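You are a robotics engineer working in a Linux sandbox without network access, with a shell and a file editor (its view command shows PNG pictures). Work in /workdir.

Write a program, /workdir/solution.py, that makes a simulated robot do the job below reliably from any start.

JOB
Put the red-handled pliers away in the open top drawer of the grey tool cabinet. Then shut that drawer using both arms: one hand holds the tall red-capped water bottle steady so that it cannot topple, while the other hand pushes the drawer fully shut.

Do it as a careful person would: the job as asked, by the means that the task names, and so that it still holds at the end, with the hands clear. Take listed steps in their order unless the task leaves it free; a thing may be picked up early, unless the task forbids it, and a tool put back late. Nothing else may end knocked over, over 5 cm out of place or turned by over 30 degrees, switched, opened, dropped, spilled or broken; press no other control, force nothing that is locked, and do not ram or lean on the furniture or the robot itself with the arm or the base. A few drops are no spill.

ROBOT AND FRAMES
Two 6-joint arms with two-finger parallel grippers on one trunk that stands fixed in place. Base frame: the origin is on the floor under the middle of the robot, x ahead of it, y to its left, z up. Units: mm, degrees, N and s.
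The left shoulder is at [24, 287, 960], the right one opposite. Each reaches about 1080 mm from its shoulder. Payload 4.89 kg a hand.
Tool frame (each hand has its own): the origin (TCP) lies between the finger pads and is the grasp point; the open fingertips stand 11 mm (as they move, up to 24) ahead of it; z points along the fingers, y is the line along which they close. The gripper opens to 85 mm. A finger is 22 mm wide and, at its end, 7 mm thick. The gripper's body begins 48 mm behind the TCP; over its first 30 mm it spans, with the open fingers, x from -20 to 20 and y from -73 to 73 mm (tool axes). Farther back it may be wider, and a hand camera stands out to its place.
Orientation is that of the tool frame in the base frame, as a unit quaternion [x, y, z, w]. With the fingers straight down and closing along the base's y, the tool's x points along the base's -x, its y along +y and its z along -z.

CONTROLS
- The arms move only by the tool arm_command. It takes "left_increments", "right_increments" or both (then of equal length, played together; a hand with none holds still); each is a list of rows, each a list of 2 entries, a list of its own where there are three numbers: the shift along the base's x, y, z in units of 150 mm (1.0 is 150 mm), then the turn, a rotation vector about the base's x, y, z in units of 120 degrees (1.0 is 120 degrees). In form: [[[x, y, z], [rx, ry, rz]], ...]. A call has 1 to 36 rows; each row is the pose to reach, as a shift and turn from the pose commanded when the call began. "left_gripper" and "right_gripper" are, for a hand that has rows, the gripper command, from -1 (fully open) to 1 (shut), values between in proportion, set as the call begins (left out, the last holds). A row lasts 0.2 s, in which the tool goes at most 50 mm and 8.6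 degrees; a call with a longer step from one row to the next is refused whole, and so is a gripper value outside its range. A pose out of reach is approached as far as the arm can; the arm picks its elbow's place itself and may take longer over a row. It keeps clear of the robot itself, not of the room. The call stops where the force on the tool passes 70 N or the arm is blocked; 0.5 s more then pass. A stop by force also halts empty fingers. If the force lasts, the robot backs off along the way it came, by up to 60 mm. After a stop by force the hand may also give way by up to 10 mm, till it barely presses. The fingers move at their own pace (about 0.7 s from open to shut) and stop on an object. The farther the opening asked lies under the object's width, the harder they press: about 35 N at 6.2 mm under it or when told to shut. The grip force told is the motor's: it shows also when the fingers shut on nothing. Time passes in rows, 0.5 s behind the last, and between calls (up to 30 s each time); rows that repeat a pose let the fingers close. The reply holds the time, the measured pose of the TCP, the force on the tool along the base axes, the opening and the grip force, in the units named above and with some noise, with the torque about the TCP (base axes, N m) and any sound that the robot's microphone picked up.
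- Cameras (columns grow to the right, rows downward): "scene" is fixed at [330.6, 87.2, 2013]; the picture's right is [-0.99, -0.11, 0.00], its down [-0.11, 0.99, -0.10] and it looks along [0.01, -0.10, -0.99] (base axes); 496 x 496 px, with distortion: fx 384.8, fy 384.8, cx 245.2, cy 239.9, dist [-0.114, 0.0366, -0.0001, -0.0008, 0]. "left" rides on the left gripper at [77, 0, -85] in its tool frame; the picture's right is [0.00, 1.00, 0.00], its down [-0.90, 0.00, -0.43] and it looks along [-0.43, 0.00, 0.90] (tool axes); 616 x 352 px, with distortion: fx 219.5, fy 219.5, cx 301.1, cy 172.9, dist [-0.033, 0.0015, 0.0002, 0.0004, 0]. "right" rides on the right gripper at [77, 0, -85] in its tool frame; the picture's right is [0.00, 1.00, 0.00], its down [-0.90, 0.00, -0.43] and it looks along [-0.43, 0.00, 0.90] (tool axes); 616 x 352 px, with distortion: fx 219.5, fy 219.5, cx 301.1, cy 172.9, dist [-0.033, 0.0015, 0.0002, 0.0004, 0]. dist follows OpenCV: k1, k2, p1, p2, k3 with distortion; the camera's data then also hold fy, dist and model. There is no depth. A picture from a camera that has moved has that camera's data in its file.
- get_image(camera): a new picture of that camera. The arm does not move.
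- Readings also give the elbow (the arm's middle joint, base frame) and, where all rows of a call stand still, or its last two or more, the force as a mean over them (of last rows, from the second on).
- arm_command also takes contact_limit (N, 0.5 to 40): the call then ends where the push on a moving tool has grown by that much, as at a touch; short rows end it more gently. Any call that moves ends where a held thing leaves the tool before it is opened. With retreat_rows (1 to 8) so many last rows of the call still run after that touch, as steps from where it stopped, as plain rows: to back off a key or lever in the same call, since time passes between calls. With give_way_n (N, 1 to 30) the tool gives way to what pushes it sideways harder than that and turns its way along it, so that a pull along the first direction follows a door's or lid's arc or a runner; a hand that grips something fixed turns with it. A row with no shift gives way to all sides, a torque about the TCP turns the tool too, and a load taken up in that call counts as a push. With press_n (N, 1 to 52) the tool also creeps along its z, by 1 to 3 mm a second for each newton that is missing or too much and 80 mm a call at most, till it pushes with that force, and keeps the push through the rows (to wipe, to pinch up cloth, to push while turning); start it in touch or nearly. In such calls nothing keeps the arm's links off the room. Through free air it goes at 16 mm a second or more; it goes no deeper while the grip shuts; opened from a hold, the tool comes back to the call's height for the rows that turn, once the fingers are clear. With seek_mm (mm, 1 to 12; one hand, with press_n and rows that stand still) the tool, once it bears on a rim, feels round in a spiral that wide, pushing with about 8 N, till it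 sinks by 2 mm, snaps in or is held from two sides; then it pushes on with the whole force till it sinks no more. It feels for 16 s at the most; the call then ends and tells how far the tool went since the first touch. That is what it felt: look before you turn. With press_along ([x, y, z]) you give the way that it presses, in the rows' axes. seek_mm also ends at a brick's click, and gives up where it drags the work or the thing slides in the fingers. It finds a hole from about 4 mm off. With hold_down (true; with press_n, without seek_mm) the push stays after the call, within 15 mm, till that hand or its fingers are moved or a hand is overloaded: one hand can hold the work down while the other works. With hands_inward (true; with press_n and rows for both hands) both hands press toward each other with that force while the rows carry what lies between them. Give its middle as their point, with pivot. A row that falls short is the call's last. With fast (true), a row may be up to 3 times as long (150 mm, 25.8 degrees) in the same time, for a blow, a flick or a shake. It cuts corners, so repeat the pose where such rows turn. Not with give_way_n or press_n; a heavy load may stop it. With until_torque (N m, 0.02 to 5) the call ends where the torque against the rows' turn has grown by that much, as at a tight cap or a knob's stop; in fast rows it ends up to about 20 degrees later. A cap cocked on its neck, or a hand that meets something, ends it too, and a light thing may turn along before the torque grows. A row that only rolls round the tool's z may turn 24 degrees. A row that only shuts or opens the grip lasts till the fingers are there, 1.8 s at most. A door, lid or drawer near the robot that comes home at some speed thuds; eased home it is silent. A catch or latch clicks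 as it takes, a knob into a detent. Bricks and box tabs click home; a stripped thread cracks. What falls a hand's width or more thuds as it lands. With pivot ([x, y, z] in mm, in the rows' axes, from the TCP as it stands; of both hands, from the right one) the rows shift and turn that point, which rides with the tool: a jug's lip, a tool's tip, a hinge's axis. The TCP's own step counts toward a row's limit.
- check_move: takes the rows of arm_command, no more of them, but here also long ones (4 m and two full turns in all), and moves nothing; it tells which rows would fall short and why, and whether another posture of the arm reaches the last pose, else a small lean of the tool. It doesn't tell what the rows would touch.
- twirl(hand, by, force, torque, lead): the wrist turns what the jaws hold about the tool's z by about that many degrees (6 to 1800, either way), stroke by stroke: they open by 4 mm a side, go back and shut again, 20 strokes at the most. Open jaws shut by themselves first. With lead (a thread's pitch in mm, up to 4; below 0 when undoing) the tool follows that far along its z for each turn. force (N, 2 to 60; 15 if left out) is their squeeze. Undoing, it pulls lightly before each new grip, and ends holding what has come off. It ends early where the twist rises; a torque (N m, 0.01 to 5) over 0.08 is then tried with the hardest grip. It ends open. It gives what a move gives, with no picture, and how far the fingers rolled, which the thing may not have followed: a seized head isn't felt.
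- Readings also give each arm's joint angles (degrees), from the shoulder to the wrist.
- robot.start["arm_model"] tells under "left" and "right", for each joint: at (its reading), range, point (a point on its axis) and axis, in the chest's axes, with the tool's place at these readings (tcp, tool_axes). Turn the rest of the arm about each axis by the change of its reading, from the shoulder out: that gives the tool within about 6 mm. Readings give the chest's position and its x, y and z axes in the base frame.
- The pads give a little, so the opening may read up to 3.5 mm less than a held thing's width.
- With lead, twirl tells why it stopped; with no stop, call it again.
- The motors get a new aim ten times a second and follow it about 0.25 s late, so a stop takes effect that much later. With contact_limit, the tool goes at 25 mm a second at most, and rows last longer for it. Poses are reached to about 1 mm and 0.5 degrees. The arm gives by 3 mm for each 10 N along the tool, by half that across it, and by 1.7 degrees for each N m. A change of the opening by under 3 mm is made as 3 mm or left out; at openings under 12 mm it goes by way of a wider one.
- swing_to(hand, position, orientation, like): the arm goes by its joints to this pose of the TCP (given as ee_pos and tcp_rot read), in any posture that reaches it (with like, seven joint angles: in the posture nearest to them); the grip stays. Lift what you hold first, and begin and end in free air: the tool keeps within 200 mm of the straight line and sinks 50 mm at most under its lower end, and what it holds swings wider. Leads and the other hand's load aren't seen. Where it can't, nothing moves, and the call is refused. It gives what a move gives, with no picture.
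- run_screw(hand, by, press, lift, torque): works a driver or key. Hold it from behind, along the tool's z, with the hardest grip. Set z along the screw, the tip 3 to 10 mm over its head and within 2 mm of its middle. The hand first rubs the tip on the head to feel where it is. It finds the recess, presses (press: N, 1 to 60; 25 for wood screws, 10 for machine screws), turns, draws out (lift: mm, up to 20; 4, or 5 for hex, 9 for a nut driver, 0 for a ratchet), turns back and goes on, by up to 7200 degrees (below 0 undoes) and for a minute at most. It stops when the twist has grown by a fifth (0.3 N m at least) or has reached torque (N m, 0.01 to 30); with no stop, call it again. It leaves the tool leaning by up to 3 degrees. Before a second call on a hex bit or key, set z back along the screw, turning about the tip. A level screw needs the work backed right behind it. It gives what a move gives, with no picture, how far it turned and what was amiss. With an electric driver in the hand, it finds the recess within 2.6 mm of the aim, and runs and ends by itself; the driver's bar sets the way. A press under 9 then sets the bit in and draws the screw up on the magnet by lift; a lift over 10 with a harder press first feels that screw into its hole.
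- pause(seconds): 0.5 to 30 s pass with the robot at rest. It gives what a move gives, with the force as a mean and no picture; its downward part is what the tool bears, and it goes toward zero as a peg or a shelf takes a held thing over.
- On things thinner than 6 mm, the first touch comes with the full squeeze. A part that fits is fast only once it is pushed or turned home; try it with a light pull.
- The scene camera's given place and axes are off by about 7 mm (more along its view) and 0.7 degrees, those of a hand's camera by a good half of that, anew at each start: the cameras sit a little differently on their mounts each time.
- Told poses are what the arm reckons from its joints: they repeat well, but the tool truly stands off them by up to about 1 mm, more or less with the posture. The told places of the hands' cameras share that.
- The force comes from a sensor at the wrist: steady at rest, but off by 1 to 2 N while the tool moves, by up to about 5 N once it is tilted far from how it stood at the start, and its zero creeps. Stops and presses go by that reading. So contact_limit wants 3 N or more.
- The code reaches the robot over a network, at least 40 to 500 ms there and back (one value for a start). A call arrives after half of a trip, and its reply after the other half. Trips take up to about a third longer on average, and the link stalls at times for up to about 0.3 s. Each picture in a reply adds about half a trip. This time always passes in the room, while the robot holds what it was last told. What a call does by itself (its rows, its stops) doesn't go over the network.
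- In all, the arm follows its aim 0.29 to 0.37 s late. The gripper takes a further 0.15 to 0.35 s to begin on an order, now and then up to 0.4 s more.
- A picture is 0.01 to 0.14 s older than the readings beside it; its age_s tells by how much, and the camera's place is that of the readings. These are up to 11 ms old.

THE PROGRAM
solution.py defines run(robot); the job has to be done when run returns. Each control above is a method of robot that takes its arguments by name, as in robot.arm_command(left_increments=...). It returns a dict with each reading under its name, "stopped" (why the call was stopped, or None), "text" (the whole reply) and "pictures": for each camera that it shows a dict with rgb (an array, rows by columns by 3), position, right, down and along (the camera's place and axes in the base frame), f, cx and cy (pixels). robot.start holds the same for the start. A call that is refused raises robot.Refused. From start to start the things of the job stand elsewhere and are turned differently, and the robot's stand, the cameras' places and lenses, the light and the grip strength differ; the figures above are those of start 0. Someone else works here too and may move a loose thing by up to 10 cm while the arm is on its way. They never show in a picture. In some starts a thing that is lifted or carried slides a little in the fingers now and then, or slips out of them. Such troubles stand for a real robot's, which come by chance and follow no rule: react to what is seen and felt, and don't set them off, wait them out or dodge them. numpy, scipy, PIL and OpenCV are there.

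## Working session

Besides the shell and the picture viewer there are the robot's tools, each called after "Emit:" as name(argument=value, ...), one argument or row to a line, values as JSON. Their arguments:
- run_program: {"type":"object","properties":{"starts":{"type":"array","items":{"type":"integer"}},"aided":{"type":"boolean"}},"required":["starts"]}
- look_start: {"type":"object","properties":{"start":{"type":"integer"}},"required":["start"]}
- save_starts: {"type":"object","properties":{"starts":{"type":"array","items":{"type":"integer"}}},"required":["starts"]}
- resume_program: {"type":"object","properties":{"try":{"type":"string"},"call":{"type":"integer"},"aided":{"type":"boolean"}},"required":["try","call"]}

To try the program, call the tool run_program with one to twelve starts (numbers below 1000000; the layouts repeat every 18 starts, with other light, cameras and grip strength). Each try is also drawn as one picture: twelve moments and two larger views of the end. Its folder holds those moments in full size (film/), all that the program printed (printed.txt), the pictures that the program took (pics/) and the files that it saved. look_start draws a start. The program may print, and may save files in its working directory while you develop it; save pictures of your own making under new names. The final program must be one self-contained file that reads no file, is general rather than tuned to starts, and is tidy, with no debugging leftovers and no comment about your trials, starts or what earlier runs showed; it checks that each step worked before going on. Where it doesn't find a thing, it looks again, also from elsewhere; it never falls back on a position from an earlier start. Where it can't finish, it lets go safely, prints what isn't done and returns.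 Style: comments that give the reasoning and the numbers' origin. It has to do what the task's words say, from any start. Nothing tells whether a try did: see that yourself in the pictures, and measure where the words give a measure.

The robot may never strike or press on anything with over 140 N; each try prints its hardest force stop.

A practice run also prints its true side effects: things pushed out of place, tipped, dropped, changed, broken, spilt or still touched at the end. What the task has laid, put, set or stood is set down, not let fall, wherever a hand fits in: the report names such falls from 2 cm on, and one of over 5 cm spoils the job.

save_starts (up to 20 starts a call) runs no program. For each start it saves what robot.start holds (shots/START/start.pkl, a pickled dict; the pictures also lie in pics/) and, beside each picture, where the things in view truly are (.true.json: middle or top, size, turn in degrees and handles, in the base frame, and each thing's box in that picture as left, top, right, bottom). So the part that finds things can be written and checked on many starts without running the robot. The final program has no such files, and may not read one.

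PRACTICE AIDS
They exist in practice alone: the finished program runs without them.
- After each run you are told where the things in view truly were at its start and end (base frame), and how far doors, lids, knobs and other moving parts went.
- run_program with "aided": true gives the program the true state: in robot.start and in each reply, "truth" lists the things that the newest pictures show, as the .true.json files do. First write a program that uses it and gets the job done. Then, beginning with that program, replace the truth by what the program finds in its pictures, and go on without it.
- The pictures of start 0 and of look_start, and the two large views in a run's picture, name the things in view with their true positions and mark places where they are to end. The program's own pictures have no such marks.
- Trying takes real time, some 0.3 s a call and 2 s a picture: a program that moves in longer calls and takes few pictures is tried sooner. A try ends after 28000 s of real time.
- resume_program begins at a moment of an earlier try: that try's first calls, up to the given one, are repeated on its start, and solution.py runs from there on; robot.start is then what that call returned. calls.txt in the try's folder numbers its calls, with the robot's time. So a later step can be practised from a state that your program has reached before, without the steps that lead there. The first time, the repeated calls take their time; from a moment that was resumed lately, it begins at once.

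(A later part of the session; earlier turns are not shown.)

```bash
cd /workdir; cat src/10_head* src/20_arm*
```

```text
"""Put the pliers into the open top drawer, then push the drawer shut while the other hand holds the bottle.

Outline:
  1. Draw both arms back, find the cabinet, and correct the three cameras on its rim and on the finger pads.
  2. Find the pliers, grip them by the handles, carry them low and lay them on the drawer's floor.
  3. Take the bottle by its body with one hand and ease the drawer home with the other.
  4. Let go, draw back and look at the result.
The controller keeps the arms off the robot but not off the room, so every move is first checked against a
model of the arms and of what the cameras found.

Units are mm, N and radians unless a name or comment says degrees. The cabinet's frame has its origin on the
floor under the middle of the top, u pointing the way the drawer shuts, v to the left of that, and z up.
"""
from dataclasses import dataclass, replace
from itertools import product

import cv2
import numpy as np
from scipy.ndimage import map_coordinates
from scipy.optimize import least_squares, minimize
from scipy.spatial.transform import Rotation, Slerp

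rad = np.radians
UP = np.array([0.0, 0.0, 1.0])
HANDS = ("left", "right")
OTHER = {"left": "right", "right": "left"}

# Sizes of the cabinet; heights were measured by touch, the rest with the hand cameras.
TOP_U, TOP_V, RIM = 230.0, 340.0, 9.0      # half depth and half width of the top, thickness of its rim
MAT_Z, RIM_Z = 960.0, 970.0                # the black mat and the rim round it
FLOOR_Z, FRONT_Z = 852.0, 928.0            # the drawer's floor, and the top of its front and pull
DRAWER_V, FRONT_V, PULL_V = 300.0, 315.0, 290.0   # half widths of the drawer's inside, its front and its pull
FRONT_IN, PULL_OUT = -212.0, -263.0        # u of the front's inner face and of the pull's lip, drawer shut
DRAWER_TRAVEL = 375.0
INSIDE_SHOWS = 35.0                        # till the drawer is out this far, the top hides its inside
WALL_U = 250.0                             # the cabinet stands against a wall

# Sizes of the loose things, measured with the hand cameras.
BOTTLE_WIDTH = 76.0                        # a cylinder up to 165 mm over the mat, then a cone to the cap
CAP_Z, CAP_RADIUS, CAP_HEIGHT = MAT_Z + 231.5, 17.5, 26.0
HANDLE_RADIUS = 8.0                        # of the pliers' handles, and so the height of their middle
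# The pliers' own axes: origin at the rivet, x toward the jaws. The centre line of a red handle when they are shut,
# from its rear end to its front end, and the tip of the jaws.
HANDLE_X = np.array([-137.0, -112.0, -88.0, -72.0, -56.0, -38.0, -32.0])
HANDLE_Y = np.array([19.8, 20.7, 20.4, 19.4, 17.6, 14.7, 13.7])
JAW_X, STEEL_TOP = 43.0, 13.0
HEAD_X, HEAD_WIDTH = 12.0, 24.0            # the middle of the steel head, and its width there


class Trouble(Exception):
    """A step cannot be done; the text says why."""


def unit(angle):
    """Level unit vector(s) with this heading."""
    angle = np.asarray(angle, float)
    return np.stack([np.cos(angle), np.sin(angle), np.zeros_like(angle)], -1)


def about(axis, angle):
    """Rotation matrices about the x (0), y (1) or z (2) axis, for any array of angles."""
    angle = np.asarray(angle, float)
    vectors = angle.reshape(-1, 1) * np.eye(3)[axis]
    return Rotation.from_rotvec(vectors).as_matrix().reshape(angle.shape + (3, 3))


def wrap(angle):
    return (angle + np.pi) % (2 * np.pi) - np.pi


def dot(a, b):
    return np.einsum("...i,...i->...", a, b)


def norm(a):
    return np.sqrt(dot(a, a))


def grid(*axes):
    """Every combination of the given values, as one flat array for each axis."""
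    return [a.ravel() for a in np.meshgrid(*axes, indexing="ij")]


@dataclass(frozen=True)
class Place:
    """A level frame in the base frame: where a thing lies and how it is turned."""
    x: float
    y: float
    yaw: float = 0.0

    def to_base(self, points):
        return np.asarray(points, float) @ about(2, self.yaw).T + [self.x, self.y, 0.0]

    def to_local(self, points):
        return (np.asarray(points, float) - [self.x, self.y, 0.0]) @ about(2, self.yaw)

    def at(self, z):
        return np.array([self.x, self.y, z])

    def apart(self, other):
        return float(np.hypot(self.x - other.x, self.y - other.y))


@dataclass(frozen=True)
class Pliers:
    """Where the pliers lie, the height of what they lie on, and how far they gape: their hinge is loose."""
    place: Place
    floor: float
    spread: float = 0.0

    def same(self, other, shift, turn):
        return (self.floor == other.floor and self.place.apart(other.place) < shift
                and abs(wrap(self.place.yaw - other.place.yaw)) + abs(self.spread - other.spread) / 2 < turn)


def both_halves(points, spread):
    """Points (x, y) of the half of the shut pliers whose handle is at +y, and their mirror images, at this spread."""
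    half = np.asarray(points, float) @ about(2, -spread / 2)[:2, :2].T
    return np.r_[half, half * [1, -1]]


@dataclass
class World:
    """What is known of the room; None for what has not been found."""
    cabinet: Place = None
    drawer: float = 0.0          # how far the drawer stands out
    bottle: Place = None
    marker: Place = None


# ---------------------------------------------------------------------------------------------------------------
# The arms
# ---------------------------------------------------------------------------------------------------------------

DOWN = np.diag([-1.0, 1.0, -1.0])          # fingers straight down, closing along y, camera toward -x
FULL_OPENING = 85.0
PAD_HALF = 11.0                            # a finger is 22 mm wide


def tool_axes(heading, lean, side=0.0):
    """Fingers down, leant by `lean` toward `heading` and by `side` across it; the camera rides behind."""
    return about(2, heading) @ about(0, side) @ about(1, -np.asarray(lean)) @ DOWN


def fingertip(opening):
    """How far the fingertips stand ahead of the TCP: they swing on an arc from 11 mm (open) to 24 mm (shut)."""
    return 24.0 - 13.0 * (opening / FULL_OPENING) ** 2.3


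def hand_balls(opening):
    """The hand as balls (x, y, z, radius in tool axes): the pads, and the rest with the camera."""
    half, tip = opening / 2, fingertip(opening)
    pads = [(x, s * (half + out), tip - back, 6.0)
            for s, x, (out, back) in product((-1, 1), (-5, 5), ((4, 6), (7, 17), (7, 30)))]
    rest = [(55, 0, -122, 15)]                                        # the camera's bracket
    for s in (-1, 1):
        joint, knuckle = np.array([half + 15, tip - 55]), np.array([57, -70 - 0.26 * opening])
        rest += [(0, s * y, z, 17) for y, z in np.linspace(joint, knuckle, 3)]
        rest += [(0, s * 18, -74, 26), (84, s * 8, -107, 25), (-40, s * 8, -110, 25)]   # palm, camera, back box
    return np.array(pads, float), np.array(rest, float)


class Arm:
    """Closed-form kinematics of one arm in its elbow-up posture, for arrays of poses."""

    def __init__(self, hand, start):
        model = start["arm_model"][hand]
        point, axis = np.array(model["point"]), np.array(model["axis"])
        self.side = np.sign(axis[0][2])                       # the arms mirror each other
        self.base = point[0] + start["chest position"]

        def across(a, b):                                     # length in the arm's plane
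            return norm(np.cross(point[a] - point[b], axis[1]))
        self.upper, self.fore = across(3, 1), across(4, 3)
        self.offset = abs(dot(point[5] - point[0], axis[1]))  # of the wrist, sideways from that plane
        self.wrist = abs(dot(point[6] - point[5], axis[5]))
        self.tool = abs(dot(np.array(model["tcp"]) - point[5], axis[6]))
        # The joints' ranges less 5 degrees, narrowed to stay off the stretched elbow and the straight wrist.
        self.low, self.high = rad(np.delete(model["range"], 2, 0) + [5, -5]).T
        self.low[[2, 4]], self.high[4] = rad([11, 22]), rad(158)

    def skeleton(self, q):
        """Inward normal of the arm's plane, elbow, first wrist joint, second wrist axis, wrist centre, tool axes."""
        q1, q2, q3, q4, q5, q6 = np.moveaxis(q, -1, 0)[..., None]
        out = unit(self.side * q1[..., 0])
        inward = self.side * np.cross(UP, out)
        elbow = self.base + self.upper * (np.sin(q2) * out + np.cos(q2) * UP)
        wrist = elbow + self.fore * (np.sin(q2 + q3) * out + np.cos(q2 + q3) * UP)
        dip = q2 + q3 - q4
        link = np.cos(dip) * out - np.sin(dip) * UP
        z = np.cos(q5) * inward - np.sin(q5) * (np.sin(dip) * out + np.cos(dip) * UP)
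        x = -np.cos(q6) * link - np.sin(q6) * self.side * np.cross(z, link)
        centre = wrist + self.offset * inward + self.wrist * link
        return inward, elbow, wrist, link, centre, np.stack([x, np.cross(z, x), z], -1)

    def pose(self, q):
        *_, centre, axes = self.skeleton(q)
        return centre + self.tool * axes[..., 2], axes

    def joints(self, tcp, axes):
        """Joint angles for tool poses; NaN where a pose is out of reach or outside the joints' ranges."""
        x, z = axes[..., 0], axes[..., 2]
        centre = tcp - self.tool * z - self.base
        with np.errstate(invalid="ignore"):
            radius = np.sqrt(centre[..., 0] ** 2 + centre[..., 1] ** 2 - self.offset ** 2)
            heading = np.arctan2(centre[..., 1], centre[..., 0]) - self.side * np.arctan2(self.offset, radius)
            out = unit(heading)
            dip = np.arctan2(-dot(z, out), -z[..., 2])
            link = np.cos(dip)[..., None] * out - np.sin(dip)[..., None] * UP
            ahead, high = radius - self.wrist * np.cos(dip), centre[..., 2] + self.wrist * np.sin(dip)
            q3 = np.arccos((ahead ** 2 + high ** 2 - self.upper ** 2 - self.fore ** 2) / (2 * self.upper * self.fore))
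            q2 = np.arctan2(ahead, high) - np.arctan2(self.fore * np.sin(q3), self.upper + self.fore * np.cos(q3))
            q5 = np.arccos(self.side * dot(z, np.cross(UP, out)))
            q6 = np.arctan2(-self.side * dot(x, np.cross(z, link)), -dot(x, link))
            q = np.stack([self.side * heading, q2, q3, q2 + q3 - dip, q5, q6], -1)
            # A wrist close over the base would make the first joint race.
            good = np.all((q >= self.low) & (q <= self.high), -1) & (radius > 90)
        return np.where(good[..., None], q, np.nan)

    def links(self, q):
        """The links as rods (end, end, radius), from the shoulder out; sizes as measured in the pictures."""
        inward, elbow, wrist, link, centre, axes = self.skeleton(q)
        base, corner, z = np.broadcast_to(self.base, elbow.shape), wrist + self.offset * inward, axes[..., 2]
        return [(base, base + 160 * inward, 65),
                (base + 138 * inward, elbow + 138 * inward, 50),
                (elbow + 160 * inward, elbow + 10 * inward, 62),
                (elbow + 7 * inward, wrist + 7 * inward, 42),
                (wrist - 20 * inward, corner, 43),
                (corner - 25 * link, centre, 43),
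                (centre - 25 * z, centre + 125 * z, 42)]

    def rods(self, q):
        """The whole arm as rods, to stand in the other arm's way; the hand is one rod wide enough for its fingers."""
        tcp, axes = self.pose(q)
        camera = tcp + axes @ [84, 0, -107]
        return self.links(q) + [(tcp - 75 * axes[..., 2], tcp - 35 * axes[..., 2], 72), (camera, camera, 33)]


def rod_gap(centres, radii, rod):
    """Gap between balls and a rod."""
    a, b, radius = rod
    offset, ab = centres - a[..., None, :], (b - a)[..., None, :]
    part = np.clip(dot(offset, ab) / np.maximum(dot(ab, ab), 1e-9), 0, 1)
    return norm(offset - part[..., None] * ab) - radii - radius


def box_gap(centres, radii, box):
    """Gap between balls and a box given as (low corner, high corner)."""
    x, y, z = (np.maximum(low - centres[..., i], centres[..., i] - high) for i, (low, high) in enumerate(zip(*box)))
    outside = np.sqrt(np.maximum(x, 0) ** 2 + np.maximum(y, 0) ** 2 + np.maximum(z, 0) ** 2)
    return outside + np.minimum(np.maximum(np.maximum(x, y), z), 0) - radii


def furniture(drawer):
    """Boxes in the cabinet's frame: the two faces that the fingertips work on, and all that must not be touched."""
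    front = FRONT_IN - drawer
    faces = [((-TOP_U, -TOP_V, 0), (TOP_U, TOP_V, MAT_Z)),
             ((front, -DRAWER_V, FLOOR_Z - 25), (-TOP_U, DRAWER_V, FLOOR_Z))]
    solid = [((PULL_OUT - drawer, -FRONT_V, FLOOR_Z - 25), (front, FRONT_V, FRONT_Z)),
             ((-TOP_U, -TOP_V, 0), (RIM - TOP_U, TOP_V, RIM_Z)),
             ((TOP_U - RIM, -TOP_V, 0), (TOP_U, TOP_V, RIM_Z)),
             ((-TOP_U, TOP_V - RIM, 0), (TOP_U, TOP_V, RIM_Z)),
             ((-TOP_U, -TOP_V - 60, 0), (TOP_U, RIM - TOP_V, RIM_Z)),          # with the handle on that side
             ((front, DRAWER_V, FLOOR_Z - 25), (-TOP_U, FRONT_V, FRONT_Z)),
             ((front, -FRONT_V, FLOOR_Z - 25), (-TOP_U, -DRAWER_V, FRONT_Z)),
             ((PULL_OUT, -PULL_V, 0), (-TOP_U, PULL_V, FLOOR_Z - 25)),         # the lower drawers' pulls
             ((WALL_U, -3000, 0), (WALL_U + 500, 3000, 3000))]
    return faces, solid


def bottle_rods(bottle):
    return [(bottle.at(MAT_Z), bottle.at(MAT_Z + 155), 39), (bottle.at(MAT_Z + 175), bottle.at(MAT_Z + 175), 32),
            (bottle.at(MAT_Z + 190), bottle.at(CAP_Z), 22)]


def marker_rods(world):
    return [(*world.marker.to_base([[-58, 0, MAT_Z + 9], [58, 0, MAT_Z + 9]]), 10)] if world.marker else []


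# The shut pliers as balls of a handle's radius, in their own frame.
PLIERS_BALLS = np.insert(both_halves(np.r_[np.c_[HANDLE_X + 4, HANDLE_Y], [(-10, 5), (10, -5), (JAW_X - 7, 0)]], 0),
                         2, HANDLE_RADIUS, 1)

# The robot's own plate, mast and head, in the base frame.
TRUNK = [((-125, -560, 700), (165, 560, 800)), ((-120, -28, 800), (-64, 28, 1300)),
         ((-220, -130, 1250), (0, 130, 1600))]

# Gaps are kept by kind, each with its own least value.
FACES, SOLID, BOTTLE, MARKER, ROBOT = range(5)
```

```bash
cd /workdir; cat src/60_job*
```

```text
# ---------------------------------------------------------------------------------------------------------------
# The job
# ---------------------------------------------------------------------------------------------------------------

# Where the hands wait while the cabinet is measured (x, distance from the middle, z, inward turn and lean in
# degrees): higher than the bottle and out of the scene camera's way. The later ones serve if the first does not.
STANCES = ((340, 240, 1290, 15, 25), (260, 400, 1340, 25, 30), (420, 420, 1380, 30, 15))
# Least scores that count as found. Other things reach about 0.4 as pliers, 0.7 as marker and 0.65 as cap.
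PLIERS_SCORE, MARKER_SCORE, CAP_OVERLAP, RIM_SHARE = 0.47, 0.8, 0.72, 0.45
TOUCH = 5.0            # N: clear of the force sensor's 2 N of error
PRESS_DOWN = 9.0       # N: enough to level pliers that have tipped in the fingers
PUSH_LIMITS = (14.0, 30.0)    # N: the drawer runs at 4 N; the second limit is for a stiff spot
OVERRUN = 8.0          # how far to aim past a surface, to be sure to meet it although the arm gives


class Job:
    def __init__(self, robot):
        self.body, self.world = Body(robot), World()
        self.planner = Planner(self.body.arms, self.world, self.body.joints)

    # Free moves

    def move(self, hand, *tcps, **options):
        """A straight move that is not meant to touch anything."""
        stopped = self.body.straight(hand, *tcps, **options)
        if stopped:
            raise Trouble(f"the {hand} arm stopped: {stopped}")

    def travel(self, hand, tcp, axes):
        """Take an empty hand to a pose by a free way."""
        arm = self.body.arms[hand]
        goal = arm.joints(tcp, axes)
        if not np.allclose(goal, self.body.joints(hand), atol=rad(0.5)):
            stopped = self.body.follow(hand, *arm.pose(self.planner.travel(hand, goal, self.body.width(hand))), BRISK)
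            if stopped:
                raise Trouble(f"the {hand} arm stopped on its way: {stopped}")

    def park(self, hand, stance=STANCES[0]):
        x, y, z, turn, lean = stance
        side = self.body.arms[hand].side
        self.travel(hand, np.array([x, -side * y, z], float), tool_axes(side * rad(turn), rad(lean)))
        if self.body.width(hand) < FULL_OPENING - 1:
            self.body.grip(hand, FULL_OPENING)

    def raise_hands(self):
        """Straight up over the bottle's height: the one move that is safe before anything has been seen."""
        for hand in HANDS:
            self.move(hand, np.r_[self.body.pose(hand)[0][:2], STANCES[0][2]])

    # Looking

    def measure_cabinet(self):
        """Park both hands and fit the cabinet, its drawer and the cameras; returns the scene camera's view."""
        for stance in STANCES:
            for hand in HANDS:
                self.park(hand, stance)
            views = [self.body.look(camera) for camera in ("scene",) + HANDS]
            poses = [None] + [self.body.pose(hand) for hand in HANDS]
            cabinet = self.world.cabinet
            if not cabinet:
                views[0].fix[:] = 0
                for view, pose in zip(views[1:], poses[1:]):
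                    view.fix[:] = np.r_[find_pads(view, *pose), 0, 0, 0]
                cabinet = find_cabinet(views[0])
            cabinet, drawer, shares = fit_cabinet(views, poses, cabinet, find_drawer(views, cabinet))
            print("#cab", np.round(shares, 2), round(drawer, 1))
            if shares[0] > RIM_SHARE and max(shares[1:]) > RIM_SHARE:
                self.world.cabinet, self.world.drawer = cabinet, max(drawer, 0.0)
                return views[0]
        raise Trouble("the cabinet was not found")

    def views(self):
        """Views for as long as more are asked for: the scene camera's, then closer ones from a hand held over
        each half of the drawer and of the top."""
        yield self.measure_cabinet()
        for u, v in product((-TOP_U - 110, -40), (150, -150)):
            spot = self.world.cabinet.to_base([u, v, 0])
            hand = min(HANDS, key=lambda name: norm(spot - self.body.arms[name].base))
            base = self.body.arms[hand].base
            heading = np.arctan2(spot[1] - base[1], spot[0] - base[0])
            # The camera looks ahead of the fingers; over the bottle's height the arm reaches out 640 mm with ease.
            tcp = np.r_[base[:2], 1270] + np.clip(norm((spot - base)[:2]) - 80, 380, 640) * unit(heading)
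            self.park(OTHER[hand])
            try:
                self.travel(hand, tcp, tool_axes(heading, rad(10)))
            except Trouble:
                continue
            yield self.body.look(hand)

    def pliers_in(self, view):
        score, pliers = find_pliers(view, self.world)
        print("#pl", view.camera, "%.2f %.0f %.0f %.0f %.0f %.0f" % (score, pliers.place.x, pliers.place.y, np.degrees(pliers.place.yaw), pliers.floor, np.degrees(pliers.spread)))
        return pliers if score > PLIERS_SCORE else None

    def bottle_in(self, view, least=CAP_OVERLAP):
        overlap, bottle = find_bottle(view, self.world)
        if bottle and view.camera != "scene": print("#bo %.2f %.1f %.1f" % (overlap, bottle.x, bottle.y))
        return bottle if overlap > least else None

    def bottle_moved(self):
        """Whether the scene camera shows the bottle in a new place. While an arm hides the old one, it cannot tell."""
        view = self.body.look("scene")
        sight = np.linspace(self.world.bottle.at(CAP_Z), view.eye(), 40)
        if any(rod_gap(sight, CAP_RADIUS, rod).min() < 0
               for hand in HANDS for rod in self.body.arms[hand].rods(self.body.joints(hand))):
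            return False
        bottle = self.bottle_in(view)
        moved = bool(bottle) and bottle.apart(self.world.bottle) > 15
        if moved:
            print("#bottle moved")
            self.world.bottle = bottle
        return moved

    def survey(self, with_pliers):
        """Find the bottle afresh and, if asked, the pliers and the marker beside them; returns the pliers."""
        bottle = pliers = None
        for view in self.views():
            bottle = bottle or self.bottle_in(view)
            self.world.bottle = bottle or self.world.bottle
            if with_pliers and not pliers:
                pliers = self.pliers_in(view)
                score, marker = find_marker(view, self.world, pliers) if pliers else (0, None)
                self.world.marker = marker if score > MARKER_SCORE else self.world.marker
            if bottle and (pliers or not with_pliers):
                if view.camera != "scene":
                    self.park(view.camera)
                return pliers
        raise Trouble("the pliers were not found" if bottle else "the bottle was not found standing")

    # The pliers

    def reach(self, grip, pliers):
        """Bring the open fingers down round the handles, steered by the hand's camera.

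        Returns the pliers as last seen, or None if something has moved or is in the way; the hand is then back up.
        """
        hand, body, planner = grip.hand, self.body, self.planner
        if grip.opening < FULL_OPENING:
            body.grip(hand, grip.opening)
        tcp, axes = grip.pose(pliers)
        self.travel(hand, planner.raised(hand, tcp, HOVER_HIGH), axes)
        for heights in ([HOVER_LOW], [HOVER_LOW, 20, 0]):
            seen = None if self.bottle_moved() else self.pliers_in(body.look(hand))
            # Within these bounds the planned gaps still hold; beyond them the grip has to be planned anew.
            if not seen or not seen.same(pliers, 12, rad(7)):
                break
            pliers = seen
            tcp, axes = grip.pose(pliers)
            way = planner.descent(hand, tcp, heights)
            body.straight(hand, *way, axes=axes, contact_limit=TOUCH)
            if norm(body.pose(hand)[0] - way[-1]) > 4:
                print("#blocked", body.readings["stopped"], body.pose(hand)[0] - way[-1])
                break
        else:
            return pliers
        self.rise(hand, tcp)
        return None

    def rise(self, hand, tcp):
        """Back up the way that leads down to the grip pose `tcp`."""
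        now = self.body.pose(hand)[0][2] - tcp[2]
        heights = [height for height in (20, HOVER_LOW, HOVER_HIGH) if height > now + 2]
        if heights:
            self.move(hand, *self.planner.descent(hand, tcp, heights))

    def holding(self, grip):
        """Fingers that have lost the pliers, or have only one handle, close by 10 mm more at least."""
        return self.body.width(grip.hand) > grip.width - 7

    def take(self, grip, pliers):
        """Shut the fingers; returns whether they have the pliers at the planned place. If not, the hand goes back up."""
        hand, body = grip.hand, self.body
        body.grip(hand, 0)
        tcp = body.pose(hand)[0]
        # The shut fingers hide part of the pliers, so the picture only counts where it contradicts.
        seen = self.pliers_in(body.look(hand)) or pliers
        print("#width", body.width(hand), round(grip.width))
        if self.holding(grip) and abs(seen.place.to_local(tcp)[0] - pliers.place.to_local(tcp)[0]) < 20:
            return True
        body.grip(hand, grip.opening)
        self.rise(hand, tcp)
        return False

    def lay(self, grip, pliers):
        """Lift the pliers, carry them into the drawer and set them down; returns whether they were held to the end.

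        If they are in the drawer already, or the way is cut short, they are set down right under the hand.
        """
        hand, body, planner = grip.hand, self.body, self.planner
        taken_at, plan = body.pose(hand)[0], None
        stopped = body.straight(hand, *planner.descent(hand, taken_at, [20, HOVER_LOW]))
        if not stopped and self.holding(grip) and pliers.floor == MAT_Z:
            plan = planner.carry(grip, *body.pose(hand))
        if plan:
            way, axes, end = plan
            stopped = body.follow(hand, way, axes, GENTLE) or body.straight(hand, end + 25 * UP)
        if stopped:
            print("#lost", stopped[:70], self.world.cabinet.to_local(body.pose(hand)[0]).round(), body.width(hand))
            body.grip(hand, 0)                                # lets the fingers come to rest on whatever is left
        if body.width(hand) > HANDLE_RADIUS:
            lowest = np.r_[body.pose(hand)[0][:2], FLOOR_Z + grip.tcp[2] - OVERRUN]
            s = body.straight(hand, lowest, pace=CREEP, contact_limit=PRESS_DOWN)
            print("#set", (s or "")[30:60], round(body.pose(hand)[0][2] - FLOOR_Z - grip.tcp[2], 1), body.width(hand))
        held = self.holding(grip)
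        body.grip(hand, grip.width + RELEASE)
        if plan:
            tcp = body.pose(hand)[0]
            self.move(hand, np.r_[tcp[:2], max(tcp[2], way[0][2])])
        else:
            self.rise(hand, taken_at)
        return held

    def put_pliers_away(self):
        """Done when the pliers are seen on the drawer's floor after being set down. Pliers that slip out, into the
        drawer too, are found again, taken and laid properly."""
        set_down = False
        for _ in range(12):
            pliers = self.survey(with_pliers=True)
            if set_down and pliers.floor == FLOOR_Z:
                return
            grip = self.planner.pick(pliers)
            if not grip and pliers.floor == FLOOR_Z:
                print("The pliers slipped into a part of the drawer where no hand fits; they stay there.")
                return
            if not grip:
                raise Trouble("the pliers lie where no hand can take them")
            print("#grip", grip.hand, grip.tcp.round(), "lean %.0f" % np.degrees(np.arccos(-grip.axes[2, 2])), grip.opening, "skew %.0f" % np.degrees(grip.skew))
            pliers = self.reach(grip, pliers)
            set_down = bool(pliers) and self.take(grip, pliers) and self.lay(grip, pliers)
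            if set_down:
                pliers = self.pliers_in(self.body.look(grip.hand))
                if pliers and pliers.floor == FLOOR_Z:
                    return
        raise Trouble("the pliers could not be brought into the drawer")

    # The bottle and the drawer

    def hold(self, hand, axes):
        """Take the bottle by its body, steered by the hand's camera; returns whether it is held."""
        body, world = self.body, self.world

        def at(distance):
            return self.planner.hold_way(world.bottle, axes, [distance])[0]
        self.travel(hand, at(HOLD_FAR), axes)
        # The open fingers pass the bottle with 4.5 mm to spare, so the aim is corrected twice on the way in.
        for distance in (HOLD_NEAR, HOLD_TIPS):
            seen = self.bottle_in(body.look(hand), least=0.55)      # the expected place vouches for the rest
            if not seen or seen.apart(world.bottle) > 15:
                return False
            world.bottle = seen
            self.move(hand, at(distance), axes=axes)
        if self.bottle_moved():
            return False
        stopped = body.straight(hand, at(HOLD_SHORT), contact_limit=3.5)
        if stopped: print("#in", stopped[:70], body.pose(hand)[0] - at(HOLD_SHORT))
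        if norm(body.pose(hand)[0] - at(HOLD_SHORT)) > 5:
            return False
        body.grip(hand, BOTTLE_WIDTH - 10)
        print("#hold", hand, body.width(hand), body.readings[f"{hand}_grip_force"])
        return self.holding_bottle(hand)

    def holding_bottle(self, hand):
        """The pads give by up to 3.5 mm; on nothing, the fingers would close 10 mm under the bottle's width."""
        return abs(self.body.width(hand) - (BOTTLE_WIDTH - 1.5)) < 4.5

    def release(self, hand):
        """Open the hand at the bottle and back it out the way it came."""
        if self.body.width(hand) < FULL_OPENING - 1:
            self.body.grip(hand, FULL_OPENING)
        tcp, axes = self.body.pose(hand)
        forward = unit(np.arctan2(axes[1, 2], axes[0, 2]))
        self.move(hand, tcp - np.clip(HOLD_FAR - dot(self.world.bottle.at(tcp[2]) - tcp, forward), 0, HOLD_FAR) * forward)

    def push(self, hand, holder):
        """Ease the drawer home with the shut fingers; returns whether it was felt to stop at its shut place."""
        body, inward = self.body, unit(self.world.cabinet.yaw)
        cost, home, axes = self.planner.push(hand)
        if not np.isfinite(cost):
            raise Trouble(f"the {hand} hand cannot reach the drawer's pull")
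        start = home - (self.world.drawer + PUSH_RUN_UP) * inward
        body.grip(hand, 0)
        self.travel(hand, start + PUSH_DROP * UP, axes)
        shut = False
        if not body.straight(hand, start, contact_limit=TOUCH) and self.holding_bottle(holder):
            for limit in PUSH_LIMITS:
                # The last millimetres are taken slowly, so that the force stays small when the drawer meets its stop.
                if dot(home - body.pose(hand)[0], inward) > 10:
                    body.straight(hand, home - 4 * inward, contact_limit=limit)
                    print("#snd", [l for l in body.readings["text"].split("\n") if "ound" in l or "hear" in l or "click" in l or "thud" in l])
                stopped = body.straight(hand, home + 1.25 * OVERRUN * inward, pace=(2.0, CREEP[1]), contact_limit=limit)
                short = dot(home - body.pose(hand)[0], inward)
                print("#push", bool(stopped), round(short, 1), body.readings[f"{hand}_contact_force"], body.width(holder))
                # The cabinet's place is known to 2 mm and the fingers' lead to another 2.
                shut = abs(short) < 5
                if shut or short < 0:
                    break
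            self.move(hand, body.pose(hand)[0] - PUSH_RUN_UP * inward)
        self.move(hand, np.r_[body.pose(hand)[0][:2], start[2] + PUSH_DROP])
        if shut:
            self.world.drawer = 0.0
        return shut

    def shut_drawer(self):
        felt_shut = False
        for _ in range(5):
            self.survey(with_pliers=False)
            # The pictures show that the drawer has stayed in; the last millimetres can only be judged by touch.
            if felt_shut and self.world.drawer < INSIDE_SHOWS:
                return
            holder, axes = self.planner.hold_and_push()
            try:
                felt_shut = self.hold(holder, axes) and self.push(OTHER[holder], holder)
            finally:
                self.release(holder)
        raise Trouble("the drawer did not go fully shut")


def run(robot):
    job = Job(robot)
    steps = [("putting the pliers into the drawer", job.put_pliers_away), ("shutting the drawer", job.shut_drawer)]
    try:
        job.raise_hands()
        while steps:
            steps[0][1]()
            steps.pop(0)
        print("Done: the pliers are in the drawer, and it was shut while the bottle was held.")
    except Trouble as trouble:
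        print(f"Not done: {' and '.join(name for name, _ in steps)}, because {trouble}.")
```

```bash
cd /workdir; cat src/30_plan*
```

```text
# ---------------------------------------------------------------------------------------------------------------
# Planning
# ---------------------------------------------------------------------------------------------------------------

# Least gaps (FACES, SOLID, BOTTLE, MARKER, ROBOT) for close work and for free travel, and the gaps from which on
# more room is of no worth. Things are known to about 3 mm, and the balls and rods are a little oversize.
NEED_WORK = np.array([-2.0, 5.0, 12.0, 1.0, 10.0])
NEED_TRAVEL = np.array([20.0, 15.0, 25.0, 15.0, 15.0])
AMPLE_WORK = np.array([-2.0, 25.0, 60.0, 12.0, 50.0])
AMPLE_TRAVEL = np.array([60.0, 50.0, 120.0, 40.0, 60.0])

HOVER_HIGH, HOVER_LOW = 110.0, 45.0   # over the grip pose: heights to look from; the lower is the carrying height
HOLD_Z = MAT_Z + 142.0                # high on the bottle's cylinder, with the whole pad still on it
HOLD_SHORT = 6.0                      # the TCP stays this far short of the bottle's axis, so the palm is clear of it
HOLD_FAR, HOLD_NEAR = 125.0, 80.0     # distances to look at the bottle from; nearer, the palm hides the cap
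HOLD_TIPS = 58.0                      # here the open fingertips are still 9 mm short of the bottle
PUSH_RUN_UP, PUSH_DROP = 25.0, 70.0   # the fingers come down this far before the pull, and from this height
RELEASE = 14.0                        # the fingers open by this much to let the pliers go


@dataclass
class Grip:
    """A grip on the pliers: the TCP and the tool's axes in the frame of the held pliers, the opening to come with
    and the width to expect. The hand may come `skew` about the point `along`; the pliers follow as it shuts."""
    hand: str
    tcp: np.ndarray
    axes: np.ndarray
    opening: float
    width: float
    along: float = 0.0
    skew: float = 0.0

    def settled(self, pliers):
        """How the pliers will lie in the shut fingers."""
        yaw = pliers.place.yaw + self.skew
        return Pliers(Place(*(pliers.place.to_base([self.along, 0, 0]) - self.along * unit(yaw))[:2], yaw), pliers.floor)

    def pose(self, pliers):
        place = self.settled(pliers).place
        return place.to_base(self.tcp) + pliers.floor * UP, about(2, place.yaw) @ self.axes

    def load(self):
        """The shut pliers as balls in tool axes."""
        return np.c_[(PLIERS_BALLS - self.tcp) @ self.axes, np.full(len(PLIERS_BALLS), HANDLE_RADIUS)]


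class Planner:
    """Chooses poses and ways that the arms can reach and that keep clear of everything known."""

    def __init__(self, arms, world, joints_now):
        self.arms, self.world, self.joints_now = arms, world, joints_now
        self.random = np.random.default_rng(0)

    def gaps(self, hand, q, opening, load=None, other=None, world=None, holding=False):
        """The least gap of each kind for each set of joint angles (n, 6); hugely negative where they are NaN.

        `other` stands for the other arm's joints. With `holding`, the hand itself may be at the bottle.
        """
        world, arm = world or self.world, self.arms[hand]
        result = np.full((len(q), 5), -1e3)
        valid = ~np.isnan(q[:, 0])
        if not valid.any():
            return result
        q = q[valid]
        tcp, axes = arm.pose(q)
        pads, rest = hand_balls(opening)
        if load is not None:
            pads = np.r_[pads, load]
        balls = np.r_[pads, rest]
        centres, radii = [tcp[:, None] + balls[:, :3] @ np.swapaxes(axes, 1, 2)], [balls[:, 3]]
        links = arm.links(q)
        for (a, b, radius), count in zip(links[::-1], (6, 5, 6, 10, 4, 8, 4)):
            centres.append(a[:, None] + np.linspace(0, 1, count)[:, None] * (b - a)[:, None])
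            radii.append(np.full(count, float(radius)))
        lower_wrist = sum(len(r) for r in radii[:3])          # the hand and the last two links can meet their own arm
        centres, radii = np.concatenate(centres, 1), np.concatenate(radii)
        tips, body, beyond_hand = slice(len(pads)), slice(len(pads), None), slice(len(balls), None)
        gaps = np.full((len(q), 5), 1e3)

        def note(kind, measure, obstacle, points=centres, part=slice(None)):
            gaps[:, kind] = np.minimum(gaps[:, kind], measure(points[:, part], radii[part], obstacle).min(1))

        if world.cabinet:
            local = world.cabinet.to_local(centres)
            faces, solid = furniture(world.drawer)
            for box in faces:
                note(FACES, box_gap, box, local, tips)
                note(SOLID, box_gap, box, local, body)
            for box in solid:
                note(SOLID, box_gap, box, local)
        if world.bottle:
            for rod in bottle_rods(world.bottle):
                note(BOTTLE, rod_gap, rod, part=beyond_hand if holding else slice(None))
        else:                                                 # till the bottle is found, it may stand anywhere ahead
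            note(BOTTLE, box_gap, ((200, -3000, 0), (3000, 3000, CAP_Z + CAP_HEIGHT / 2)), part=slice(lower_wrist))
        for rod in marker_rods(world):
            note(MARKER, rod_gap, rod)
        for box in TRUNK:
            note(ROBOT, box_gap, box)
        for rod in links[:2] + [(arm.base - 160 * UP, arm.base, 70)]:
            note(ROBOT, rod_gap, rod, part=slice(lower_wrist))
        note(ROBOT, rod_gap, links[3], part=slice(len(balls)))
        for rod in self.arms[OTHER[hand]].rods(self.joints_now(OTHER[hand]) if other is None else other):
            note(ROBOT, rod_gap, rod)
        result[valid] = gaps
        return result

    def crowding(self, hand, tcp, axes, opening, **scene):
        """A cost for each of n ways of m tool poses (n, m, ...): 0 with ample room, infinite where one is barred."""
        tcp, axes = np.broadcast_arrays(tcp[..., None], axes)
        q = self.arms[hand].joints(tcp[..., 0], axes)
        cost = np.full(len(q), np.inf)
        # A jump of a joint between neighbouring poses means that the wrist would have to unwind on the way.
        good = ~np.isnan(q).any((1, 2)) & np.all(np.abs(np.diff(q, axis=1)) < rad(70), (1, 2))
        gaps = np.full((len(q), 5), np.inf)
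        # The last pose is the tightest as a rule; checking it first spares most of the work on barred ways.
        for poses in (q[:, -1:], q[:, :-1]):
            if good.any() and poses.size:
                least = self.gaps(hand, poses[good].reshape(-1, 6), opening, **scene).reshape(good.sum(), -1, 5).min(1)
                gaps[good] = np.minimum(gaps[good], least)
                good &= np.all(gaps >= NEED_WORK, 1)
        short = np.maximum(AMPLE_WORK - gaps[good], 0) / np.maximum(AMPLE_WORK - NEED_WORK, 1)
        strain = np.maximum(rad(28) - q[good][..., 2].min(1), 0) / rad(17)          # a nearly stretched elbow
        cost[good] = 3 * np.sum(short ** 2, 1) + strain ** 2
        return cost

    def travel(self, hand, goal, opening):
        """Joint angles along a free way from where the arm is to `goal`: straight, or by one or two via points."""
        arm, start = self.arms[hand], self.joints_now(hand)
        ends = self.gaps(hand, np.array([start, goal]), opening)
        # The ends may be closer to things than free travel allows; the way must then just not get much closer.
        need = np.minimum(NEED_TRAVEL, ends.min(0) - 3)

        def rate(corners, count):
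            part = np.linspace(0, 1, count)[:, None]
            ways = np.concatenate([corners[:, [i]] + part * (corners[:, [i + 1]] - corners[:, [i]])
                                   for i in range(corners.shape[1] - 1)], 1)
            gaps = self.gaps(hand, ways.reshape(-1, 6), opening).reshape(len(ways), -1, 5)
            steps = norm(np.diff(arm.pose(ways)[0], axis=1)) + 100 * norm(np.diff(ways, axis=1))
            short = np.sum((np.maximum(AMPLE_TRAVEL - gaps, 0) / AMPLE_TRAVEL) ** 2, -1)
            cost = np.sum(steps * (1 + 8 * (short[:, 1:] + short[:, :-1])), 1)
            return np.where(np.all(gaps >= need, (1, 2)), cost, np.inf), ways

        for vias, spread in ((1, 14), (1, 28), (2, 22), (2, 40)):
            part = np.linspace(0, 1, vias + 2)[:, None]
            corners = np.repeat((start + part * (goal - start))[None], 100, 0)
            scatter = self.random.normal(0, rad(spread), (99, vias, 6)) * [0.6, 1, 1, 1, 0.6, 0.6]
            corners[1:, 1:-1] = np.clip(corners[1:, 1:-1] + scatter, arm.low, arm.high)
            rough = rate(corners, 12)[0]
            cost, ways = rate(corners[np.argsort(rough)[:8]], 70)
            if np.isfinite(cost.min()):
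                return ways[np.argmin(cost)]
        raise Trouble(f"there is no free way for the {hand} arm")

    def raised(self, hand, tcp, height):
        """The TCP lifted off a grip pose. Near the end of its reach the arm can only rise if it also draws in:
        by 0.45 mm for each mm, after 20 mm straight up which free the fingers from the handles."""
        outward = (tcp - self.arms[hand].base) * [1, 1, 0]
        reach = norm(outward)[..., None]
        return tcp + height * UP - 0.45 * max(height - 20, 0) * np.clip((reach - 780) / 60, 0, 1) * outward / reach

    def descent(self, hand, tcp, heights=(HOVER_HIGH, HOVER_LOW, 20, 0)):
        return np.stack([self.raised(hand, tcp, height) for height in heights], -2)

    def grips(self, pliers):
        """Grips on the pliers that are within reach and clear of the other things, best first.

        The best is upright, square to the handles and on their front end, by the centre of mass. For reach or
        room the hand may lean along the pliers, which only turns the pads on them; lean across them a little, as
        long as the higher pad still gets below their middle; come askew; or take the narrow head instead.
        """
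        along, flip, lean, side, skew = grid([-34.0, -40.0, -48.0, -66.0, -87.0, HEAD_X], [0, np.pi],
                                             rad(np.arange(-48, 49, 8)), rad([-7, -3.5, 0, 3.5, 7]),
                                             rad(np.arange(-50, 51, 10)))
        # The handles widen toward the rear, so the pads' rear edges meet them first, shut or gaping.
        head, rear = along > 0, along - PAD_HALF / np.cos(lean)
        gaping = both_halves(np.c_[HANDLE_X, HANDLE_Y], pliers.spread)[:len(HANDLE_X)]
        width = np.where(head, HEAD_WIDTH, 2 * (np.interp(rear, HANDLE_X, HANDLE_Y) + HANDLE_RADIUS))
        gape = np.where(head, HEAD_WIDTH + 30 * pliers.spread, 2 * (np.interp(rear - 2, *gaping.T) + HANDLE_RADIUS))
        axes = tool_axes(flip, lean, side)
        # The lowest corner of the shut pads ends 1.5 mm over the floor; the part of the pads beside the pliers'
        # middle, 5 mm higher, is at `along`.
        corner = np.stack([PAD_HALF * np.sign(lean), -(width / 2 + 4) * np.sign(side), fingertip(width - 4)], -1)
        touch = np.stack([np.clip(lean / rad(40), -1, 1) * 6, 0 * lean, fingertip(width - 4) - 5], -1)
        offset = -np.einsum("nij,nj->ni", axes, touch)
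        offset[:, 2] = 1.5 - dot(axes[:, 2], corner)
        centre, turn = along[:, None] * [1, 0, 0], about(2, pliers.place.yaw + skew)
        base_tcp = pliers.place.to_base(centre) + np.einsum("nij,nj->ni", turn, offset) + pliers.floor * UP
        base_axes = turn @ axes
        awkward = ((along + 48) / 25) ** 2 + (lean / rad(30)) ** 2 + (side / rad(5)) ** 2 + (skew / rad(11)) ** 2
        awkward += (np.maximum(lean - rad(16), 0) / rad(24)) ** 2       # on the low side the camera sees too flatly
        found = []
        for hand, (opening, tight) in product(HANDS, ((FULL_OPENING, 0.0), (68.0, 1.5), (48.0, 3.0))):
            way = self.descent(hand, base_tcp)
            room = opening - gape / np.cos(skew) - 2 * PAD_HALF * np.abs(np.tan(skew))
            own = awkward + tight + (np.maximum(22 - room, 0) / 10) ** 2
            order = np.flatnonzero(room > 8)
            order = order[~np.isnan(self.arms[hand].joints(way[order], base_axes[order, None])).any((1, 2))]
            order, count = order[np.argsort(own[order])], 0
            for batch in np.array_split(order, len(order) // 250 + 1):
                cost = own[batch] + self.crowding(hand, way[batch], base_axes[batch, None], opening)
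                found += [(c, Grip(hand, centre[i] + offset[i], axes[i], opening, width[i], along[i], skew[i]))
                          for c, i in zip(cost, batch) if np.isfinite(c)]
                count += np.isfinite(cost).sum()
                if count > 40:
                    break
        return [grip for _, grip in sorted(found, key=lambda pair: pair[0])]

    def carry(self, grip, tcp, axes):
        """The way from the lifted pose to a place in the drawer: (level way, the pose at the drawer's floor), or None.

        The hand only turns about the vertical, so the pliers stay level. The way stays over the top and the
        drawer, so that pliers which slip do not reach the floor of the room.
        """
        world, load = self.world, grip.load()
        heading = axes @ grip.axes[0]
        yaw = np.arctan2(heading[1], heading[0])
        opening_middle = (FRONT_IN - world.drawer - TOP_U) / 2
        u, v, turn = grid(opening_middle + np.array([-20, 0, 20]), np.arange(-160, 161, 40), rad(np.arange(-200, 201, 10)))
        turned = about(2, turn) @ axes
        middle = np.array([(JAW_X + HANDLE_X[0]) / 2, 0, 0])
        ends = world.cabinet.to_base(np.c_[u, v, 0 * u + FLOOR_Z]) + about(2, yaw + turn) @ (grip.tcp - middle)
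        above = ends * [1, 1, 0] + tcp[2] * UP
        crosswise = np.abs(np.cos(yaw + turn - world.cabinet.yaw))
        cost = 2 * crosswise ** 2 + np.abs(turn) / 2 + norm(above - tcp) / 300 + (v / 250) ** 2
        keep = np.flatnonzero(crosswise < 0.8)
        column = np.linspace(above[keep], ends[keep], 5, axis=1)
        cost = cost[keep] + self.crowding(grip.hand, column, turned[keep, None], grip.width + RELEASE, load=load)
        best = np.argsort(cost)[:min(40, np.isfinite(cost).sum())]
        if not len(best):
            return None

        # The ways are cubic curves in (x, y, z, turn): straight to each of the best places, then bent, and last
        # also arched, for where the wrist has to pass over the bottle.
        part = np.linspace(0, 1, 25)[:, None]
        pulls = np.c_[3 * part * (1 - part) ** 2, 3 * part ** 2 * (1 - part)]
        choices = []
        for bend, arch, count in ((0, 0, len(best)), (1, 0, 120), (2, 0, 120), (1, 1, 120), (2, 2, 120)):
            picks = np.resize(best, count)
            bends = self.random.normal(0, 1, (count, 2, 4)) * [70 * bend, 70 * bend, 90 * arch, rad(20) * bend]
            bends[..., 2] = np.abs(bends[..., 2])
            bends = pulls @ bends
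            way = tcp + part * (above[keep[picks], None] - tcp) + bends[..., :3]
            way_axes = about(2, turn[keep[picks], None] * part[:, 0] + bends[..., 3]) @ axes
            u, v, _ = np.moveaxis(world.cabinet.to_local(way), -1, 0)
            inside = (np.abs(v) < np.where(u > -TOP_U, TOP_V, DRAWER_V - 60)) & (u > FRONT_IN - world.drawer + 60)
            total = np.where(inside.all(1), cost[picks] + norm(bends[..., :3]).max(1) / 100, np.inf)
            total += self.crowding(grip.hand, way, way_axes, grip.width, load=load)
            i = np.argmin(total)
            if np.isfinite(total[i]):
                choices.append((total[i], way[i], way_axes[i], ends[keep[picks[i]]]))
                if bend or total[i] < cost.min() + 0.7:
                    break
        return min(choices, key=lambda choice: choice[0])[1:] if choices else None

    def sweeps_clear(self, grip, pliers):
        """Whether the pliers meet nothing as they turn in the shutting fingers."""
        points = [replace(grip, skew=part * grip.skew).settled(pliers).place.to_base(PLIERS_BALLS) for part in (0.5, 1)]
        points = np.concatenate(points) + pliers.floor * UP
        gaps = [box_gap(self.world.cabinet.to_local(points), HANDLE_RADIUS, box) for box in furniture(self.world.drawer)[1]]
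        gaps += [rod_gap(points, HANDLE_RADIUS, rod) for rod in bottle_rods(self.world.bottle) + marker_rods(self.world)]
        return grip.skew == 0 or np.min(gaps) > 2

    def pick(self, pliers):
        """The best grip from which the pliers can also be carried to the drawer, unless they are in it already."""
        tried = []
        for grip in self.grips(pliers):
            tcp, axes = grip.pose(pliers)
            # Grips of one hand with much the same axes fare alike on the carry.
            if any(hand == grip.hand and np.trace(other.T @ axes) > 2.93 for hand, other in tried):
                continue
            if self.sweeps_clear(grip, pliers):
                if pliers.floor == FLOOR_Z or self.carry(grip, self.raised(grip.hand, tcp, HOVER_LOW), axes):
                    return grip
                tried.append((grip.hand, axes))
                if len(tried) == 12:
                    break
        return None

    @staticmethod
    def hold_way(bottle, axes, distances):
        """TCP places on the level way in to the bottle, at these distances from its axis."""
        forward = axes[..., 2] * [1, 1, 0]
        forward = forward / norm(forward)[..., None]
        return bottle.at(HOLD_Z) - np.asarray(distances, float)[:, None] * forward[..., None, :]

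    def holds(self, hand):
        """(cost, tool axes) of the side grips on the bottle, best first. They close level, and dip by at least
        18 degrees, which keeps the wrist over the top, and at most 36, which keeps the palm off the shoulder."""
        outward = self.world.bottle.at(0) - self.arms[hand].base
        swing, dip = grid(rad(np.arange(-70, 71, 10)), rad([18, 24, 30, 36]))
        axes = tool_axes(np.arctan2(outward[1], outward[0]) + swing, np.pi / 2 - dip)
        way = self.hold_way(self.world.bottle, axes, [HOLD_FAR, HOLD_NEAR, 40, HOLD_SHORT])
        cost = self.crowding(hand, way, axes[:, None], FULL_OPENING, holding=True)
        cost += (swing / rad(50)) ** 2 + ((dip - rad(21)) / rad(14)) ** 2 + (norm(outward[:2]) / 600) ** 2
        return [(cost[i], axes[i]) for i in np.argsort(cost) if np.isfinite(cost[i])]

    def push(self, hand, other=None):
        """The best push on the pull: (cost, TCP with the shut fingers at the lip of the shut drawer, tool axes)."""
        world = self.world
        v, lean, twist = grid(np.arange(-220, 221, 55), rad([0, 12, 24]), rad([-30, 0, 30]))
        axes = tool_axes(world.cabinet.yaw + twist, lean)
        # The fingertips' leading corner meets the lip, which is 22 mm high, 14 mm under its top.
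        corners = axes @ np.array([[-PAD_HALF, y, fingertip(0)] for y in (-7, 7)]).T
        lead = np.einsum("j,njk->nk", unit(world.cabinet.yaw), corners).max(1)
        home = world.cabinet.to_base(np.c_[PULL_OUT - lead, v, FRONT_Z - 14 - corners[:, 2].mean(1)])
        inward = unit(world.cabinet.yaw)
        start = home - (world.drawer + PUSH_RUN_UP) * inward
        cost = (v / 200) ** 2 + ((lean - rad(12)) / rad(20)) ** 2 + (twist / rad(25)) ** 2
        cost += self.crowding(hand, np.stack([start + PUSH_DROP * UP, start], 1), axes[:, None], 0, other=other)
        for out in np.linspace(world.drawer, 0, 4):
            # The drawer is taken as running ahead of the fingers, so that their own touch does not count.
            cost += self.crowding(hand, (home - out * inward)[:, None], axes[:, None], 0, other=other,
                                  world=replace(world, drawer=out - PUSH_RUN_UP)) / 2
        best = np.argmin(cost)
        return cost[best], home[best], axes[best]

    def hold_and_push(self):
        """Which hand holds the bottle and with what tool axes, so that the other can push."""
        choices = []
        for hand in HANDS:
            for cost, axes in self.holds(hand)[:8]:
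                if choices and cost > min(choice[0] for choice in choices):
                    break
                held = self.arms[hand].joints(self.hold_way(self.world.bottle, axes, [HOLD_SHORT])[0], axes)
                choices.append((cost + self.push(OTHER[hand], held)[0], hand, axes))
        choices = [choice for choice in choices if np.isfinite(choice[0])]
        if not choices:
            raise Trouble("no hand can hold the bottle while the other reaches the drawer")
        return min(choices, key=lambda choice: choice[0])[1:]
```

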